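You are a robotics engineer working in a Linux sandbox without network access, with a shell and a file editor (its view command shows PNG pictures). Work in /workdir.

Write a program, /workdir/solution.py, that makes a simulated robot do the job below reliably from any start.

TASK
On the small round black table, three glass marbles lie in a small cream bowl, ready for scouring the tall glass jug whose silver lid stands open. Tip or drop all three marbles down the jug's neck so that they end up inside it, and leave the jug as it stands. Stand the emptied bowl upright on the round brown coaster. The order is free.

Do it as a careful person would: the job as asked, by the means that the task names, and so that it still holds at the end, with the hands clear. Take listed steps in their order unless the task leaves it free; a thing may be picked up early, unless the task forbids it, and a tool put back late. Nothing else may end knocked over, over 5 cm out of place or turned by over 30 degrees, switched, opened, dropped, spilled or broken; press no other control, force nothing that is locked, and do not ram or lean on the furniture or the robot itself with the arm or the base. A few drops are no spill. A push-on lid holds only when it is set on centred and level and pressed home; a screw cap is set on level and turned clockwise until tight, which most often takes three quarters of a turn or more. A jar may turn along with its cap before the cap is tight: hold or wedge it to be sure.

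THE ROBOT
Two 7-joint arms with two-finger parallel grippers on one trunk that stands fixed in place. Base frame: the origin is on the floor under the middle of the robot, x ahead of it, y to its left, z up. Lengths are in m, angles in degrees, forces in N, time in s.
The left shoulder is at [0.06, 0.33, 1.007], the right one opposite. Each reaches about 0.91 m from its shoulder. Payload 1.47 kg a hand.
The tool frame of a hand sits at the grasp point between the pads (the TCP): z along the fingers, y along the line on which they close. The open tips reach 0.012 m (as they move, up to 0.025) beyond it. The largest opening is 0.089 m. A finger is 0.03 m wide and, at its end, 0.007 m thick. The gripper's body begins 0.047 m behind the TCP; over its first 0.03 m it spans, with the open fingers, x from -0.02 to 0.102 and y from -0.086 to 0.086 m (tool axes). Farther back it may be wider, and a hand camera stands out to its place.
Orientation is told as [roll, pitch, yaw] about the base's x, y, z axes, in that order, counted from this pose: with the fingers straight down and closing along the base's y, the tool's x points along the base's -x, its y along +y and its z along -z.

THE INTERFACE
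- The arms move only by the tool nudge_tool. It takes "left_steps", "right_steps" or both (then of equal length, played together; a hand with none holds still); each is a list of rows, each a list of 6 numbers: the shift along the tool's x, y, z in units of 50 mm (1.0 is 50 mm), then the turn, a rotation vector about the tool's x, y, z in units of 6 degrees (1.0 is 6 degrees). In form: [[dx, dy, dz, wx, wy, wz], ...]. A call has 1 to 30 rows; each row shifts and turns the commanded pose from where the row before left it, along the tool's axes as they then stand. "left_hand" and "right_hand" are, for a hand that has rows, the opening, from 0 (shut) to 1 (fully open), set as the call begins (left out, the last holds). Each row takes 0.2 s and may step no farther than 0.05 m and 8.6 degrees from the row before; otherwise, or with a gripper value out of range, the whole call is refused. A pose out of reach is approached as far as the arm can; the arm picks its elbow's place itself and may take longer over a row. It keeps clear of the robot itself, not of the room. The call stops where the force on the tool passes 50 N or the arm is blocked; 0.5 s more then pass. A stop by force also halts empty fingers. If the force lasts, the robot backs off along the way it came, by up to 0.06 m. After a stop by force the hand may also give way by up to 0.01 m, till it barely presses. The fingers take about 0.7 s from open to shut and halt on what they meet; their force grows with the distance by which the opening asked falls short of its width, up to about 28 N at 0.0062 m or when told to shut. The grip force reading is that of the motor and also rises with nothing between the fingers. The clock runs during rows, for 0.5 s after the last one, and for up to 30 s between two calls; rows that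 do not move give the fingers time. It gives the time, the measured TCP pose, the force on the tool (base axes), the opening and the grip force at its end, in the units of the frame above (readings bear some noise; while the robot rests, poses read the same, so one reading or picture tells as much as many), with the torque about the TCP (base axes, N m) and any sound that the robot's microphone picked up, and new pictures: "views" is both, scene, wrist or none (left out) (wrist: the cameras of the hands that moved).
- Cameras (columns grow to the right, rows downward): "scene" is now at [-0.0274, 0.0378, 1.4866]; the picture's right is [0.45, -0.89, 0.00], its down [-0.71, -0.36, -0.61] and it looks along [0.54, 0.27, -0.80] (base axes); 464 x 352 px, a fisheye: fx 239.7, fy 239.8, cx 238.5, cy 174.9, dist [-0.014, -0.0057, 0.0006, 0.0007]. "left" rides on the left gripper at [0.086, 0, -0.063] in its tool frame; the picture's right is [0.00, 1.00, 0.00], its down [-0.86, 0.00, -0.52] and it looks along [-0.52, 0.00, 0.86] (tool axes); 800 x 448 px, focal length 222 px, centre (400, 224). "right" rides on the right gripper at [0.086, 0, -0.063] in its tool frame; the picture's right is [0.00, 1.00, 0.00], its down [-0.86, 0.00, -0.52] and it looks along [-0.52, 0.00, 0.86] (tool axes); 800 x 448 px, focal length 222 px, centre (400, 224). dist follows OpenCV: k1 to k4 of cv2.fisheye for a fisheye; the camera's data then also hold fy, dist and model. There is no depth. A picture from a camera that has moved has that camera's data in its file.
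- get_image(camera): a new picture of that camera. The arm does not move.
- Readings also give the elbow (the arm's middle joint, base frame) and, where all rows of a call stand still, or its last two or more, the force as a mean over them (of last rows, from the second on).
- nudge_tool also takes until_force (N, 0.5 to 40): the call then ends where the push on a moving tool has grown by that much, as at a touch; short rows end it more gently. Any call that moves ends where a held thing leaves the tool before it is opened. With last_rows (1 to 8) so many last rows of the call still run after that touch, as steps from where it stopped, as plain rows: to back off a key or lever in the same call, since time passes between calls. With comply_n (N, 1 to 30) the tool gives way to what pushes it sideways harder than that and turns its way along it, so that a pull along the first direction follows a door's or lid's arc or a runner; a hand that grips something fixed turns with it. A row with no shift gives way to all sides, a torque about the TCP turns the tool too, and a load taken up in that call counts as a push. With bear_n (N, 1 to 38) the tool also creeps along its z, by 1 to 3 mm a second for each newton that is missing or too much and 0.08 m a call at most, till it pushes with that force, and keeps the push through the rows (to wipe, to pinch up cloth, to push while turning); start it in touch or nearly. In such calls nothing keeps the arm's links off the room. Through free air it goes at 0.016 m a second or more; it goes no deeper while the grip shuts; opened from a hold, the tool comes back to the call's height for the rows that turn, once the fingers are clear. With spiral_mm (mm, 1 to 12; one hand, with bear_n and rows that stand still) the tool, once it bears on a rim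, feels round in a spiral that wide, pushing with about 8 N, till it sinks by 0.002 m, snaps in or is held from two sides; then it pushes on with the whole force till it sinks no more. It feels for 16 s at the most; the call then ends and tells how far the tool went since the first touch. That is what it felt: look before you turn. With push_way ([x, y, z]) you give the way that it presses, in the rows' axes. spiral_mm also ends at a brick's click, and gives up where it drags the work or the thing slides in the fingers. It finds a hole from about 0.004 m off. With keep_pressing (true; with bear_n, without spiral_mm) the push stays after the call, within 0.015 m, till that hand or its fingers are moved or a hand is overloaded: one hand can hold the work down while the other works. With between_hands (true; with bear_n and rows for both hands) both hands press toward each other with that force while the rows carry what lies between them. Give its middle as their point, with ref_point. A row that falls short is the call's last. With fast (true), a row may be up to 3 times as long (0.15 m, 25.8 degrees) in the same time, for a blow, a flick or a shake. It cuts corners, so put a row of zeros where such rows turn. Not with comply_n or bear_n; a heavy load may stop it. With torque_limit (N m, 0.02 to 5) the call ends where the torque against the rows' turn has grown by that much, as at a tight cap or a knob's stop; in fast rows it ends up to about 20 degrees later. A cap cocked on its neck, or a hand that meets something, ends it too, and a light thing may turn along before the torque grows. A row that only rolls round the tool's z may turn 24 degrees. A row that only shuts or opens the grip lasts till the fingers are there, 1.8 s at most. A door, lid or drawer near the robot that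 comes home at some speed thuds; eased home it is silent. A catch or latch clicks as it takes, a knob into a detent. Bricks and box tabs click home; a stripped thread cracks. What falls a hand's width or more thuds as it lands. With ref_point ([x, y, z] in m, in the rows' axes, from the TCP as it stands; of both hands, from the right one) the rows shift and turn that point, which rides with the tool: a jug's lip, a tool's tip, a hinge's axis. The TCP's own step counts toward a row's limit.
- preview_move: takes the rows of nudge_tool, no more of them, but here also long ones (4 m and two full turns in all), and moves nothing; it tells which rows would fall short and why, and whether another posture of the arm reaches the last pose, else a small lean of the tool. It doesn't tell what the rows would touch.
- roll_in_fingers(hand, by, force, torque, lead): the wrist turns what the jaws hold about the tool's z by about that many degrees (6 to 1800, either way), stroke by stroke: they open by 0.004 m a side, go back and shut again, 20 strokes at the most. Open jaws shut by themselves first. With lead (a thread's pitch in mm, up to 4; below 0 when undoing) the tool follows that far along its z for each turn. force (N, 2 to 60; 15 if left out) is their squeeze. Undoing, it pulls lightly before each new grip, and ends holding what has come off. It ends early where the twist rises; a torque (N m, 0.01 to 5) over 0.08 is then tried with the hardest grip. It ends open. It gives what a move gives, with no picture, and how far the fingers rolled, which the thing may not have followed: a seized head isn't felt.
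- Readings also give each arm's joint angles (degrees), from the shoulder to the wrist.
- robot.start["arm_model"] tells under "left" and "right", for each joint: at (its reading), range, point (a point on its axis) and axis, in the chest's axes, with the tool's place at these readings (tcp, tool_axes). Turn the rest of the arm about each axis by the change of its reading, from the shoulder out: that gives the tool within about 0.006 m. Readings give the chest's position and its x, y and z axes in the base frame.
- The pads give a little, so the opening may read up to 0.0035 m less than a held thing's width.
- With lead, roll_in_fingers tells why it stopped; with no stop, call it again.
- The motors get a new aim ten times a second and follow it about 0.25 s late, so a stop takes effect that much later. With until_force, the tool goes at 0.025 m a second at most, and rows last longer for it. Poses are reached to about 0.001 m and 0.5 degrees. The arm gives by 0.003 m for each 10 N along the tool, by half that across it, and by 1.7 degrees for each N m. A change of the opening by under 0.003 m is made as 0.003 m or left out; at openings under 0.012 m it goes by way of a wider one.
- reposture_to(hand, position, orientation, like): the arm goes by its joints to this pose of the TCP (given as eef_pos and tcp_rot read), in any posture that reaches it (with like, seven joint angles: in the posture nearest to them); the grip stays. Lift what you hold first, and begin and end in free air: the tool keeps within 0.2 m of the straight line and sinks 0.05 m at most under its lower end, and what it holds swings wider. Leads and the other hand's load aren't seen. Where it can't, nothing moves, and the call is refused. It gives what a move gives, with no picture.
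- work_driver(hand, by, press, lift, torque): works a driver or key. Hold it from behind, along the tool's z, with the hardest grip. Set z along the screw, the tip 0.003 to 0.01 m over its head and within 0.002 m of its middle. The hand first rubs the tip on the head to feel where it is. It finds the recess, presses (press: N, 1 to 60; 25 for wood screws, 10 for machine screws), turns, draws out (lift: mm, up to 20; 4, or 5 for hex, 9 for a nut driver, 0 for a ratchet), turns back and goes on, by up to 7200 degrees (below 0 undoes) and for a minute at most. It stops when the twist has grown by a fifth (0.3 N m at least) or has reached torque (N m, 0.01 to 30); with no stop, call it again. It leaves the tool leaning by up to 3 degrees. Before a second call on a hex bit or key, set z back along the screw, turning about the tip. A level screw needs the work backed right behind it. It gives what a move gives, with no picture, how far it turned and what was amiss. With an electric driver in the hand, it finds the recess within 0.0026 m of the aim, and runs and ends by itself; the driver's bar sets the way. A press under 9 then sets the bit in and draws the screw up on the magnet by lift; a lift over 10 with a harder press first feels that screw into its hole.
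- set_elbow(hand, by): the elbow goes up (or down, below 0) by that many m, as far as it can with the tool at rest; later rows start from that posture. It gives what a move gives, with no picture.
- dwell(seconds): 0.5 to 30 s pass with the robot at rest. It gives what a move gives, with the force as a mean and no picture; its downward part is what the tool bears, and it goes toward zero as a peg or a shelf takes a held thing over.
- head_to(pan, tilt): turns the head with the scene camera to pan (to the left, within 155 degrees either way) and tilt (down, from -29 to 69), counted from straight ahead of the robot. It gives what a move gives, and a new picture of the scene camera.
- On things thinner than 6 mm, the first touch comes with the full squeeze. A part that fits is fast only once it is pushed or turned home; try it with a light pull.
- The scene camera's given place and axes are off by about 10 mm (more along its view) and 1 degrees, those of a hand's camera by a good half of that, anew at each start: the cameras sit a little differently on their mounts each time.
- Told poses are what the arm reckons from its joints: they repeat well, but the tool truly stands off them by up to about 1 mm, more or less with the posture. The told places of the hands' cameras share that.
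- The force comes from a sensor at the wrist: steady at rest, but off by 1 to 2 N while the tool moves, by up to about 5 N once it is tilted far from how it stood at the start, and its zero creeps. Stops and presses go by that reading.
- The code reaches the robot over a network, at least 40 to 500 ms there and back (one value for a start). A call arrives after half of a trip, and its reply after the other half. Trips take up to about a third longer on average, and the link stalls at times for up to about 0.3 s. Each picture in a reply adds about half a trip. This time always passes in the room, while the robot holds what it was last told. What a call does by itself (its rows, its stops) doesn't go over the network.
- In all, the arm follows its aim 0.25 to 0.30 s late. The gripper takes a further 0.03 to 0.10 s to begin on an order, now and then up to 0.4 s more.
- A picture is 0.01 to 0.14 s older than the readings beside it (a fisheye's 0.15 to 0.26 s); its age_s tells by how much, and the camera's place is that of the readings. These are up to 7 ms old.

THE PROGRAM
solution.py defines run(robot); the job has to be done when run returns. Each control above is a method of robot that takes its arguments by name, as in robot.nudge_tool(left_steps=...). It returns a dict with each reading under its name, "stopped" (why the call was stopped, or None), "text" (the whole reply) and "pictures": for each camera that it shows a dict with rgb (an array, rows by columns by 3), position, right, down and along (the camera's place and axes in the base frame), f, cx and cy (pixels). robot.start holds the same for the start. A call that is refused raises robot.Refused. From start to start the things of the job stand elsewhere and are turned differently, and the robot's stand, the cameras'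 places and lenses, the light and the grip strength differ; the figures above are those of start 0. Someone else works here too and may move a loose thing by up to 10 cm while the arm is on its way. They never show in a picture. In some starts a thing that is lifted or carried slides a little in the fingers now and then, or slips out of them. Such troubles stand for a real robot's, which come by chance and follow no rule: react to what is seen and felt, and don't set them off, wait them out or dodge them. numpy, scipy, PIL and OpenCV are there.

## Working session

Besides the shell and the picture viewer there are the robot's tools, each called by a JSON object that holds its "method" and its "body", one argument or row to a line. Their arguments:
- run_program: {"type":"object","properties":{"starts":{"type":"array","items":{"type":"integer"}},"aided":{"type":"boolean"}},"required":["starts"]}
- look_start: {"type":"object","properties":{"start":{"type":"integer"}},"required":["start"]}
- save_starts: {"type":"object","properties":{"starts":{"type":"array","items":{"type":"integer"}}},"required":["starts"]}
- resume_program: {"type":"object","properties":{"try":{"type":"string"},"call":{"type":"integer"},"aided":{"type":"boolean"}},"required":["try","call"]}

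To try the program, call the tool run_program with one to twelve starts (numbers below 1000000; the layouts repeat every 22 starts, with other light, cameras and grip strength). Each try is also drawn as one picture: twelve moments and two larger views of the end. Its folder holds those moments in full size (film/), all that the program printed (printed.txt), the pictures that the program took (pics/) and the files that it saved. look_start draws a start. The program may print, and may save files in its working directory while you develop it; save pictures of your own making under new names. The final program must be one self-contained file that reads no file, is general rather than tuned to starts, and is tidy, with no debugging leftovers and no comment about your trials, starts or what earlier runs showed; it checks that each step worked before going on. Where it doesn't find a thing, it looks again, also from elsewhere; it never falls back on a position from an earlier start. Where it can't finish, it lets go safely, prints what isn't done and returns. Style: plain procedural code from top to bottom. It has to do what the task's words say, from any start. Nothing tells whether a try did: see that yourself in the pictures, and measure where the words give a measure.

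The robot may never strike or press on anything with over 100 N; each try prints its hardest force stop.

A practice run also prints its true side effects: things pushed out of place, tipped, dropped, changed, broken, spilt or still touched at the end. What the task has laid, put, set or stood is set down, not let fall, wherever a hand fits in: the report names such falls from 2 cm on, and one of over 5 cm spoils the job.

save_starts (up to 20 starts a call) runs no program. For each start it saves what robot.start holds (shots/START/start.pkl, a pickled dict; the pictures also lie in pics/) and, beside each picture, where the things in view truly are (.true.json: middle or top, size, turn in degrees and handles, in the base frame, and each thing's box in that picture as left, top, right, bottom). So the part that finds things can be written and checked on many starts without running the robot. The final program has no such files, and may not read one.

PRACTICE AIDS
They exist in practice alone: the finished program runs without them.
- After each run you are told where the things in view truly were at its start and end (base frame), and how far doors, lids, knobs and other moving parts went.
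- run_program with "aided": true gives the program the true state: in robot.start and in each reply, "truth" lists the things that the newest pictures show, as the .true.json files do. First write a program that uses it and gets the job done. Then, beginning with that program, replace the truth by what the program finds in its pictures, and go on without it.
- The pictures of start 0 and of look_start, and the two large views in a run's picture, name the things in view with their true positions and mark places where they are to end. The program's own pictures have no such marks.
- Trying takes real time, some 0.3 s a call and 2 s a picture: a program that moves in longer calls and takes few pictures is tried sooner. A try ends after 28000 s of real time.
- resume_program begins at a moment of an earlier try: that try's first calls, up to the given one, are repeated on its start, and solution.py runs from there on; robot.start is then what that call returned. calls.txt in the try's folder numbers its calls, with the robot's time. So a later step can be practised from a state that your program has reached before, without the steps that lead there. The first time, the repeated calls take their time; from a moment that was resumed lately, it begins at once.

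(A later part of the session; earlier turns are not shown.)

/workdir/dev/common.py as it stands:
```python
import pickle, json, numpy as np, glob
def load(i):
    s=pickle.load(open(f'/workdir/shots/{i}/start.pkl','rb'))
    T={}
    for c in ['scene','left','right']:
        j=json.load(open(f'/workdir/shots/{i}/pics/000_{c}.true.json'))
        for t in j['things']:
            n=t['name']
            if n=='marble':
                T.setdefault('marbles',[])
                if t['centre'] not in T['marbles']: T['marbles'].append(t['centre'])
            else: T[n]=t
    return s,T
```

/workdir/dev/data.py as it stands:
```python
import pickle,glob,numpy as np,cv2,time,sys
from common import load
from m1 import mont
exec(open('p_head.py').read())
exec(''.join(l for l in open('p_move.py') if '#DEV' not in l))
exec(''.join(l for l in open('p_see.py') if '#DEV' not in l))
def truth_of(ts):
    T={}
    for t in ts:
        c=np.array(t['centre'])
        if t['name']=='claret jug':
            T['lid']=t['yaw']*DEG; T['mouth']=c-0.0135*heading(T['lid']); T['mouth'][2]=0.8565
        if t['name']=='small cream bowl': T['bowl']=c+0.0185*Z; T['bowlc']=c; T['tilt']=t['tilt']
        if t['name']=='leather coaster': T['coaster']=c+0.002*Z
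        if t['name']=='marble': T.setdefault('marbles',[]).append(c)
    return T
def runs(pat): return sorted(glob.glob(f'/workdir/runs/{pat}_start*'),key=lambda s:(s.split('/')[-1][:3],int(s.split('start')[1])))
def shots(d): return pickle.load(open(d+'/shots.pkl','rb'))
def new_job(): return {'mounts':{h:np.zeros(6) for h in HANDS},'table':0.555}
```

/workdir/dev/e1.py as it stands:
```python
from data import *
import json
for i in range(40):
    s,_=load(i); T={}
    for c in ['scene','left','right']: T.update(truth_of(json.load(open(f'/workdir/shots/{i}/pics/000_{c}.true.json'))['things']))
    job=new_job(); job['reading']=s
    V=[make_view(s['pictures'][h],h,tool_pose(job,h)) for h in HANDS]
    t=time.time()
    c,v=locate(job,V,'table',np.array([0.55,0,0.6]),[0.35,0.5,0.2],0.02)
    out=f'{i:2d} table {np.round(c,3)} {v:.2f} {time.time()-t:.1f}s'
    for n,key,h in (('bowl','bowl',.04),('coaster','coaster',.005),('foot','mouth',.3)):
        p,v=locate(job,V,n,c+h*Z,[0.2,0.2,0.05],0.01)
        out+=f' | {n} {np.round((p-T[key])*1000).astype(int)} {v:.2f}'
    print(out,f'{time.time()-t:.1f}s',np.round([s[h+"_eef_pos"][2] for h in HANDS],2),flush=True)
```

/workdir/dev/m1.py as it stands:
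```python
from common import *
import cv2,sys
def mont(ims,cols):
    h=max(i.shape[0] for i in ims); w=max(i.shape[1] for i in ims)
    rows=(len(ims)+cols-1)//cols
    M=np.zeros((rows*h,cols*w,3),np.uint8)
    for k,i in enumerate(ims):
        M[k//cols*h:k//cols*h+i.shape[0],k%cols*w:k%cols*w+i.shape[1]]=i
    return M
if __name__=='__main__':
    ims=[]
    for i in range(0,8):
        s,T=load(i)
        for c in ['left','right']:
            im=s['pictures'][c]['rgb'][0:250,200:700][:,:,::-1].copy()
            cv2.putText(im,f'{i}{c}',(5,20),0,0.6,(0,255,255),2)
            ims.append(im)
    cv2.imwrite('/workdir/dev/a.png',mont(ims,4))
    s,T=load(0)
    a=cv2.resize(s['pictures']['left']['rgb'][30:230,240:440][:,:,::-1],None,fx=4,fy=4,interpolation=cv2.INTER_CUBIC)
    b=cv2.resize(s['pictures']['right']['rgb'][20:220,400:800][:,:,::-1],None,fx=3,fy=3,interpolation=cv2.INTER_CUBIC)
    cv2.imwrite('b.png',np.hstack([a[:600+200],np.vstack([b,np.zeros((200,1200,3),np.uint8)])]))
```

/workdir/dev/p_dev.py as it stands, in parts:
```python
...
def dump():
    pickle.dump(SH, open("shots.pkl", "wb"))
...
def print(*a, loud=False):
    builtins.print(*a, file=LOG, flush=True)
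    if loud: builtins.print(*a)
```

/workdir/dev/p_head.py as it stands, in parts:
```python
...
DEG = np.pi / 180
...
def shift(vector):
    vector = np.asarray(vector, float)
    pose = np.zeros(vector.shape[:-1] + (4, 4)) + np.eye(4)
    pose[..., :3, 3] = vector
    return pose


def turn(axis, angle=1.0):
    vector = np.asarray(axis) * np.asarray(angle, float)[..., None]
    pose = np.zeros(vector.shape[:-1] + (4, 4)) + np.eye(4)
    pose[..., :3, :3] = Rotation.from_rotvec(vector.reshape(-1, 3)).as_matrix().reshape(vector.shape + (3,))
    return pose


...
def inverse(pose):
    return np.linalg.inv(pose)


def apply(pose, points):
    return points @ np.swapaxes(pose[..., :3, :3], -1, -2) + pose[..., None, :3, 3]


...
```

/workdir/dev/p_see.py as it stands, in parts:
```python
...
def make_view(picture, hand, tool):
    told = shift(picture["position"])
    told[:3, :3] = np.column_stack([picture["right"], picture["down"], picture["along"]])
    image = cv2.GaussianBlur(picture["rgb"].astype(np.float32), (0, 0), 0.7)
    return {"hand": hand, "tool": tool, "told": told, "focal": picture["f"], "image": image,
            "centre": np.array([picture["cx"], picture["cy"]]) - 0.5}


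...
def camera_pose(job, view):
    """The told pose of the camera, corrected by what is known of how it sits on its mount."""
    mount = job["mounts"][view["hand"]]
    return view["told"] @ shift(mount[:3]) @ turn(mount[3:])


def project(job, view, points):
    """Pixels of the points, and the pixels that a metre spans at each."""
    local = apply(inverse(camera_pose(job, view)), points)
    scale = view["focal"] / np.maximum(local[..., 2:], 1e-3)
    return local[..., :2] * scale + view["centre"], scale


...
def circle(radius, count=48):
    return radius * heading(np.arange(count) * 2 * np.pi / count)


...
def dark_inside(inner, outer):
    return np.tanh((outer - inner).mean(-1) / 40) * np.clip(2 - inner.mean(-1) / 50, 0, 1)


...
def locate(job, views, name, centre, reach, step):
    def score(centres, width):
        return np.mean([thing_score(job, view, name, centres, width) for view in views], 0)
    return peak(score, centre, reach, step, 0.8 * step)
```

View /workdir/dev/a.png

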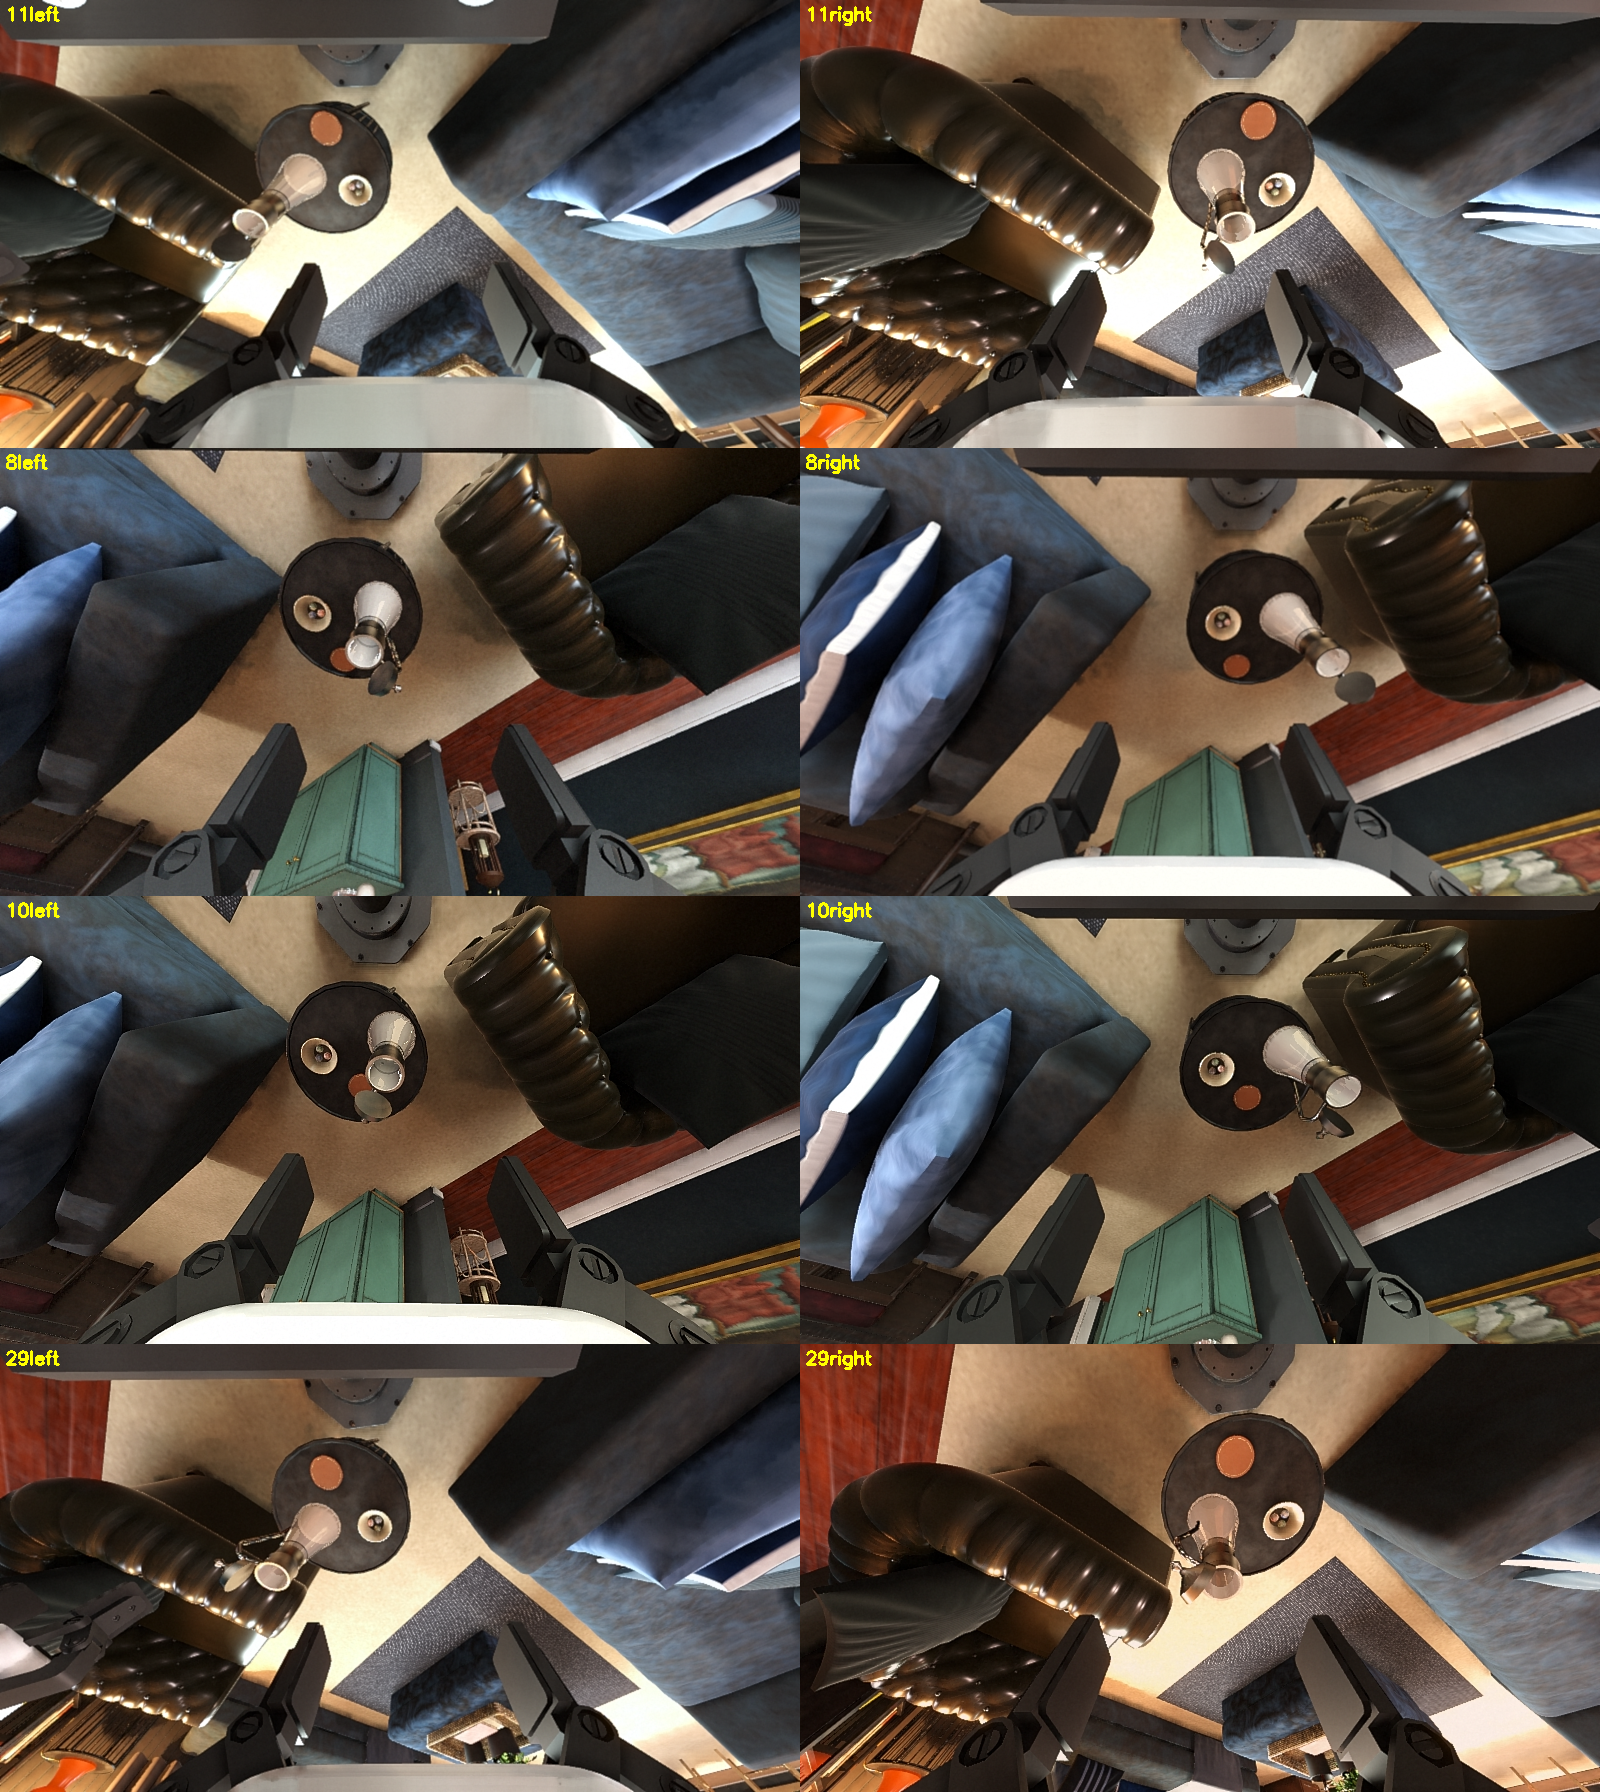

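```bash
cd /workdir/dev && python3 - <<'EOF'
s=open('p_see.py').read()
s=s.replace("""    return np.tanh((outer - inner).mean(-1) / 40) * np.clip(2 - inner.mean(-1) / 50, 0, 1)
""","""    return np.tanh(4 * (outer - inner).sum(-1) / ((outer + inner).sum(-1) + 60))
""")
s+='''

def calibrate(job, hand, sightings):
    """Fit the camera's seat on its mount and the places of the things to sightings (view, name, point in the camera)."""
    told = np.array([view["told"] for view, _, _ in sightings])
    index = [THINGS.index(name) for _, name, _ in sightings]
    seen = np.array([point for _, _, point in sightings])

    def misses(guess):
        local = apply(inverse(told @ shift(guess[:3]) @ turn(guess[3:6])), guess[6:].reshape(-1, 1, 3)[index])[:, 0]
        across = (local[:, :2] / local[:, 2:] - seen[:, :2] / seen[:, 2:]) / 0.0015
        return np.r_[across.ravel(), (local[:, 2] / seen[:, 2] - 1) / 0.02, guess[:3] / 0.03, guess[3:6] / 0.03]

    guess = np.concatenate([job["mounts"][hand]] + [job[name] for name in THINGS])
    for loss in ("soft_l1", "cauchy"):
        guess = least_squares(misses, guess, loss=loss, x_scale=0.01).x
    job["mounts"][hand] = guess[:6]
    job.update(zip(THINGS, guess[6:].reshape(-1, 3)))
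    return misses(guess)
'''
open('p_see.py','w').write(s)
EOF
grep -q THINGS p_head.py || sed -i 's/^HANDS = .*/&\nTHINGS = ("bowl", "coaster", "mouth")/' p_head.py
cat > e2.py <<'EOF'
from data import *
M={}
for d in runs('007'):
    SH=shots(d); T=truth_of(SH[0]['truth']); T.update(truth_of(SH[2]['truth'])); hand=SH[0]['hand']
    job=new_job(); V=[make_view(s['pic'],hand,s['tool']) for s in SH if s['tag']=='survey']
    t=time.time()
    c,v=locate(job,V,'table',np.array([0.55,0,0.6]),[0.2,0.2,0.1],0.02)
    print(d[-8:],'table',c.round(3),round(v,2))
    for n,key,h in (('bowl','bowl',.04),('coaster','coaster',.005),('foot','mouth',.3)):
        job[key],v=locate(job,V,n,c+(h-0.025)*Z,[0.18,0.18,0.03],0.01)
        print('  ',n,np.round((job[key]-T[key])*1000).astype(int),round(v,2),end='')
    print(' %.1fs'%(time.time()-t))
    for reach in (0.024,0.008):
        S=[];out=''
        for n in THINGS:
            out+=' '+n
            for view in V:
                p,v=locate(job,[view],n,job[n],reach*np.ones(3),0.004); out+=' %.2f'%v
                if v>0.35: S.append((view,n,apply(inverse(camera_pose(job,view)),p[None])[0]))
        r=calibrate(job,hand,S); k=len(S)
        print('  ',out)
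        print('   mount',(job['mounts'][hand][:3]*1000).round(1),(job['mounts'][hand][3:]/DEG).round(2),*[f'{n} {((job[n]-T[n])*1000).round(1)}' for n in THINGS],'res',np.median(abs(r[:2*k])).round(2),(abs(r[:2*k])>3).sum(),'range',np.round(r[2*k:3*k]*2).astype(int),'%.1fs'%(time.time()-t),flush=True)
    M[d]=job['mounts'][hand]
pickle.dump(M,open('mounts.pkl','wb'))
EOF
python3 e1.py | cut -c1-150 | awk '{print}' | sed -n '9p;12p;19p;22p;30p'; python3 e2.py
```

```text
 8 table [ 0.485 -0.003  0.578] 0.54 0.6s | bowl [ 2 -3 20] 0.52 | coaster [-11  -9  32] 0.40 | foot [ 3 -8  8] 0.54 1.2s [1.14 1.15]
11 table [ 0.476 -0.054  0.566] 0.47 0.7s | bowl [ 20  -3 -42] 0.83 | coaster [  8  -7 -36] 0.68 | foot [ 10  -9 -45] 0.56 1.4s [1.16 1.1 ]
18 table [0.409 0.081 0.572] 0.43 0.6s | bowl [ -2   0 -11] 0.53 | coaster [  8   2 -23] 0.51 | foot [-5  2 -2] 0.47 1.3s [1.14 1.16]
21 table [0.565 0.007 0.56 ] 0.38 0.7s | bowl [ 2 -5  8] 0.72 | coaster [ 0 -9 10] 0.59 | foot [ 1 -9 -1] 0.59 1.5s [1.15 1.09]
29 table [ 0.455 -0.003  0.585] 0.39 0.8s | bowl [-4  6  4] 0.55 | coaster [ 9  8 -9] 0.52 | foot [ 5 13 -8] 0.50 1.6s [1.15 1.07]
_start25 table [0.465 0.007 0.576] 0.51
   bowl [-3 -3 -4] 0.75   coaster [ 1 -1 -4] 0.54   foot [  2   0 -12] 0.55 1.4s
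    bowl 0.89 0.82 0.76 0.80 0.87 coaster 0.56 0.51 0.51 0.23 0.54 mouth 0.71 0.76 0.69 0.75 0.66
   mount [ 0.7  2.4 16. ] [ 0.25 -0.19 -0.06] bowl [0.7 1.8 7. ] coaster [-1.6  0.9  8.4] mouth [-0.4 -2.8  2.4] res 0.21 0 range [ 0  0  0  1  0  1  0  1  1 -3  1 -1 -4 -2] 2.1s
    bowl 0.89 0.82 0.76 0.80 0.87 coaster 0.56 0.51 0.51 0.23 0.54 mouth 0.71 0.76 0.70 0.76 0.66
   mount [ 0.8  2.6 16. ] [ 0.27 -0.19 -0.05] bowl [0.7 1.8 6.8] coaster [-1.6  0.9  8.3] mouth [-0.3 -2.9  2.4] res 0.2 0 range [ 0  0  0  1  0  1  1  1  1 -3  1 -1 -4 -2] 2.4s
_start27 table [0.433 0.032 0.583] 0.48
   bowl [-60 175  -5] 0.31   coaster [10 -2 -7] 0.44   foot [ 6 -6 23] 0.56 1.4s
    bowl 0.39 0.69 0.42 0.34 0.43 coaster 0.69 0.49 0.66 0.69 0.70 mouth 0.81 0.82 0.85 0.85 0.67
   mount [-6.5  2.6  3.4] [-0.39 -0.09  0.37] bowl [-57.4 156.9 -85.8] coaster [-0.2 -0.8  3.8] mouth [ 0.9 -2.  -0.1] res 0.17 4 range [ 0 44 21 23  1  0 -1  1  0 -3 -1 -1  2  5] 2.1s
    bowl 0.39 0.35 0.30 0.38 0.42 coaster 0.69 0.48 0.66 0.69 0.70 mouth 0.80 0.82 0.85 0.86 0.74
   mount [-6.2  3.   2.8] [-0.48 -0.09  0.98] bowl [-65.4 163.6 -97.2] coaster [ 0.5 -2.   5.5] mouth [ 2.1 -0.8  0.9] res 0.35 3 range [ 1 18  6  1  0 -1  0  0 -3  1 -1  1 -3] 2.4s
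_start29 table [ 0.477 -0.014  0.583] 0.41
   bowl [  6   5 -17] 0.64   coaster [ -3   1 -17] 0.66   foot [  0   2 -22] 0.45 1.3s
    bowl 0.98 0.97 0.97 0.98 0.96 coaster 0.74 0.74 0.60 0.52 0.59 mouth 0.79 0.80 0.71 0.82 0.63
   mount [-2.6  3.2  9.6] [-0.01 -0.15  0.03] bowl [ 0.9 -0.   3.1] coaster [1.4 1.4 2. ] mouth [-0.9  0.4 -0.1] res 0.24 0 range [ 1  0  1  1  1  1  0  0  1  0 -2  1 -3 -2 -1] 1.9s
    bowl 0.98 0.97 0.97 0.98 0.96 coaster 0.74 0.74 0.60 0.52 0.59 mouth 0.79 0.82 0.72 0.82 0.64
   mount [-2.3  1.6 10.2] [-0.16 -0.18  0.05] bowl [ 0.8 -0.2  3.3] coaster [1.5 1.4 2.5] mouth [-0.1  0.3  0.5] res 0.2 1 range [ 0  0  1  1  1  0  0  0  1  0 -4  3 -5 -3 -2] 2.3s
_start31 table [ 0.576 -0.085  0.581] 0.47
   bowl [ 0  2 30] 0.37   coaster [ 2  0 15] 0.41   foot [ 7 -6 17] 0.44 1.1s
    bowl 0.86 0.61 0.71 0.48 0.90 coaster 0.00 0.55 0.53 0.57 0.55 mouth 0.81 0.66 0.64 0.54 0.59
   mount [-8.1  0.6  1.1] [-0.09 -0.04 -0.05] bowl [1.6 1.5 7. ] coaster [-3.1  1.2  8.4] mouth [ 2.  -2.   1.6] res 0.33 3 range [ 0  0 -1 -2  0  1  0  2  1 -3 -5  2  0  0] 1.7s
    bowl 0.86 0.61 0.71 0.49 0.90 coaster 0.00 0.55 0.53 0.57 0.55 mouth 0.81 0.64 0.64 0.54 0.59
   mount [-8.  -0.3  1.2] [-0.17 -0.05 -0.08] bowl [1.6 1.5 7.2] coaster [-3.2  1.2  8.6] mouth [ 1.6 -2.2  1.2] res 0.39 2 range [ 0  0 -1 -2  0  1  0  1  1 -4 -3  2  0  0] 2.0s
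_start33 table [ 0.481 -0.029  0.575] 0.52
   bowl [  4   2 -11] 0.8   coaster [ -2   1 -10] 0.62   foot [ -1   1 -13] 0.59 1.1s
    bowl 0.96 0.97 0.97 0.83 0.96 coaster 0.58 0.56 0.55 0.53 0.55 mouth 0.67 0.72 0.75 0.74 0.71
   mount [ 0.5 -2.1  8.8] [-0.52  0.22  0.1 ] bowl [-0.2  0.4  4.8] coaster [2.2 1.3 5.5] mouth [-1.4  1.9 -0.1] res 0.45 3 range [ 0  0 -1  1 -1 -1  1  0  1  0  3 -3 -2  2  2] 1.7s
    bowl 0.96 0.97 0.97 0.82 0.96 coaster 0.58 0.56 0.55 0.53 0.55 mouth 0.71 0.71 0.74 0.75 0.72
   mount [ 0.9 -2.5  7.7] [-0.56  0.19  0.07] bowl [-0.   0.6  4. ] coaster [1.8 1.3 4.5] mouth [-1.2  1.6 -1.5] res 0.21 2 range [ 1  0  0  1  0  0  1  0  1  1 -2 -1 -1  3  0] 2.1s
_start34 table [0.509 0.004 0.561] 0.4
   bowl [ 0 14 14] 0.36   coaster [ 5 -8  7] 0.4   foot [  2   5 -11] 0.4 1.2s
    bowl 0.82 0.93 0.92 0.78 0.23 coaster 0.59 0.60 0.64 0.64 0.64 mouth 0.76 0.72 0.60 0.64 0.74
   mount [-4.4 -1.1 -6.6] [-0.14 -0.8   0.59] bowl [1.1 1.2 6.8] coaster [-1.   0.3  7. ] mouth [ 2.9 -3.1  0.9] res 0.24 2 range [-1  0  0  0  1  1  0  1  2  1 -3 -4  5 -2] 1.9s
    bowl 0.82 0.93 0.92 0.78 0.23 coaster 0.59 0.60 0.64 0.64 0.64 mouth 0.80 0.71 0.60 0.64 0.77
   mount [-3.7 -1.2 -6.5] [-0.15 -0.86  0.58] bowl [1.2 1.3 6.9] coaster [-1.   0.3  7. ] mouth [ 2.8 -3.1  1. ] res 0.27 3 range [-1  0  0  0  1  0  0  1  2  1 -3 -2  3 -2] 2.2s
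_start36 table [ 0.488 -0.039  0.559] 0.49
   bowl [ 0 -2 -3] 0.61   coaster [ -1   2 -14] 0.57   foot [  3   2 -21] 0.43 1.2s
    bowl 0.96 0.98 0.98 0.98 0.96 coaster 0.57 0.59 0.56 0.60 0.59 mouth 0.81 0.78 0.64 0.75 0.66
   mount [-4.7 -1.3  6.8] [ 0.03 -0.09 -0.37] bowl [0.4 0.4 4.7] coaster [0.3 0.3 5.3] mouth [0.6 2.2 0.9] res 0.23 1 range [ 0  1  1  0  0  0  0  0  2  0  1 -5 -4 -2 -2] 1.8s
    bowl 0.96 0.98 0.98 0.98 0.96 coaster 0.57 0.59 0.56 0.60 0.59 mouth 0.82 0.79 0.63 0.75 0.66
   mount [-3.8 -0.2  6.9] [ 0.14 -0.18 -0.4 ] bowl [0.3 0.4 4.9] coaster [0.4 0.4 5.3] mouth [-0.   2.   1.5] res 0.22 2 range [ 0  0  1  0  0  0  0  0  2  0  3 -2 -5 -3 -3] 2.2s
_start40 table [0.411 0.072 0.575] 0.71
   bowl [-4  2 10] 0.57   coaster [-3 -3  9] 0.43   foot [ 0 -5  3] 0.68 1.2s
    bowl 0.82 0.70 0.71 0.57 0.83 coaster 0.47 0.47 0.08 0.50 0.44 mouth 0.71 0.66 0.73 0.69 0.69
   mount [ 2.3 -2.9  7.9] [ 0.13  0.15 -0.23] bowl [0.7 0.4 5.2] coaster [-1.9 -0.4  5. ] mouth [-0.  -1.9 -2.6] res 0.2 3 range [ 0  0  2  0  0  1 -1  0  2 -3  3 -4 -1 -3] 1.8s
    bowl 0.82 0.70 0.71 0.57 0.83 coaster 0.46 0.47 0.08 0.50 0.44 mouth 0.71 0.66 0.72 0.69 0.67
   mount [ 1.3 -1.9  7.7] [ 0.24  0.26 -0.21] bowl [0.6 0.4 5.3] coaster [-1.8 -0.5  4.4] mouth [-0.  -2.4 -1.7] res 0.27 2 range [ 0  0  1  0  0  1  0  0  2 -3  3 -4 -1 -3] 2.1s
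_start43 table [0.562 0.009 0.569] 0.56
   bowl [-2 -7 10] 0.44   coaster [-4 -5 11] 0.41   foot [-3 -7 -8] 0.39 1.1s
    bowl 0.93 0.90 0.89 0.91 0.91 coaster 0.51 0.49 0.49 0.50 0.47 mouth 0.66 0.66 0.76 0.63 0.63
   mount [-2.4 -4.6  7.9] [ 0.42 -0.07  0.98] bowl [2.2 3.1 6.9] coaster [-1.1  1.9  7.5] mouth [ 0.1 -1.7  0.1] res 0.17 1 range [ 0  0  0  1  0  1  0  0  1  1 -3 -2  1 -3 -2] 1.7s
    bowl 0.93 0.90 0.89 0.91 0.91 coaster 0.51 0.49 0.49 0.50 0.47 mouth 0.67 0.68 0.77 0.67 0.63
   mount [-2.6 -3.8  7.8] [ 0.5  -0.06  0.96] bowl [2.2 3.  7.1] coaster [-1.2  2.   7.6] mouth [-0.4 -1.5  0.7] res 0.15 1 range [-1  0  0  1  0  1  0  0  1  1 -3 -2  1 -4 -2] 2.1s
_start46 table [ 0.571 -0.008  0.565] 0.54
   bowl [ 3  1 -4] 0.67   coaster [1 4 1] 0.51   foot [ 1  3 -6] 0.46 1.2s
    bowl 0.93 0.64 0.91 0.89 0.93 coaster 0.46 0.46 0.53 0.46 0.47 mouth 0.65 0.59 0.63 0.50 0.67
   mount [-2.1  0.4 -7.3] [-0.38  0.62  0.61] bowl [0.9 1.6 4.1] coaster [-0.3  0.8  4.8] mouth [ 2.  -0.4 -0.7] res 0.19 2 range [ 0 -1  0  0  0  0  0  0 -1  1  1 -2  1 -3  2] 1.9s
    bowl 0.93 0.64 0.91 0.89 0.93 coaster 0.46 0.46 0.53 0.46 0.47 mouth 0.67 0.60 0.64 0.52 0.68
   mount [-1.8 -0.4 -7.2] [-0.46  0.59  0.61] bowl [1.  1.7 4.4] coaster [-0.3  0.8  4.9] mouth [ 1.6 -0.5  0.3] res 0.2 2 range [ 0 -1  0  0  0  0  0  0  0  1  1 -3  2 -4  1] 2.2s
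```

```bash
cd /workdir/dev && cat >> data.py <<'EOF'
def crop(job,view,c,half,size=300,marks=()):
    u,sc=project(job,view,np.array([c],float)); u=u[0]; k=size/2/(half*sc[0,0])
    M=np.array([[k,0,size/2-k*u[0]],[0,k,size/2-k*u[1]]])
    im=cv2.warpAffine(np.nan_to_num(view['image'],nan=128).clip(0,255).astype(np.uint8)[:,:,::-1].copy(),M,(size,size),flags=cv2.INTER_CUBIC)
    for P,col in marks:
        for p in (project(job,view,P)[0]-u)*k+size/2:
            if np.all(abs(p)<5000): cv2.circle(im,tuple(np.round(p).astype(int)),1,col,-1)
    return im
def label(im,t): cv2.putText(im,t,(3,14),0,0.45,(0,255,255),1); return im
EOF
cat > c2.py <<'EOF'
from data import *
M=pickle.load(open('mounts.pkl','rb')); ims=[]
for d in runs('007'):
    SH=shots(d); T=truth_of(SH[0]['truth']); T.update(truth_of(SH[2]['truth'])); hand=SH[0]['hand']
    job=new_job(); job['mounts'][hand]=M[d]
    V=[make_view(s['pic'],hand,s['tool']) for s in SH if s['tag']=='survey']
    ims+=[label(crop(job,v,T['mouth'],0.055,200),d[-2:]) for v in V]+[crop(job,v,T['bowl'],0.08,200) for v in V]
cv2.imwrite('a.png',mont(ims,10))
EOF
python3 c2.py
```

```text
(no output)
```

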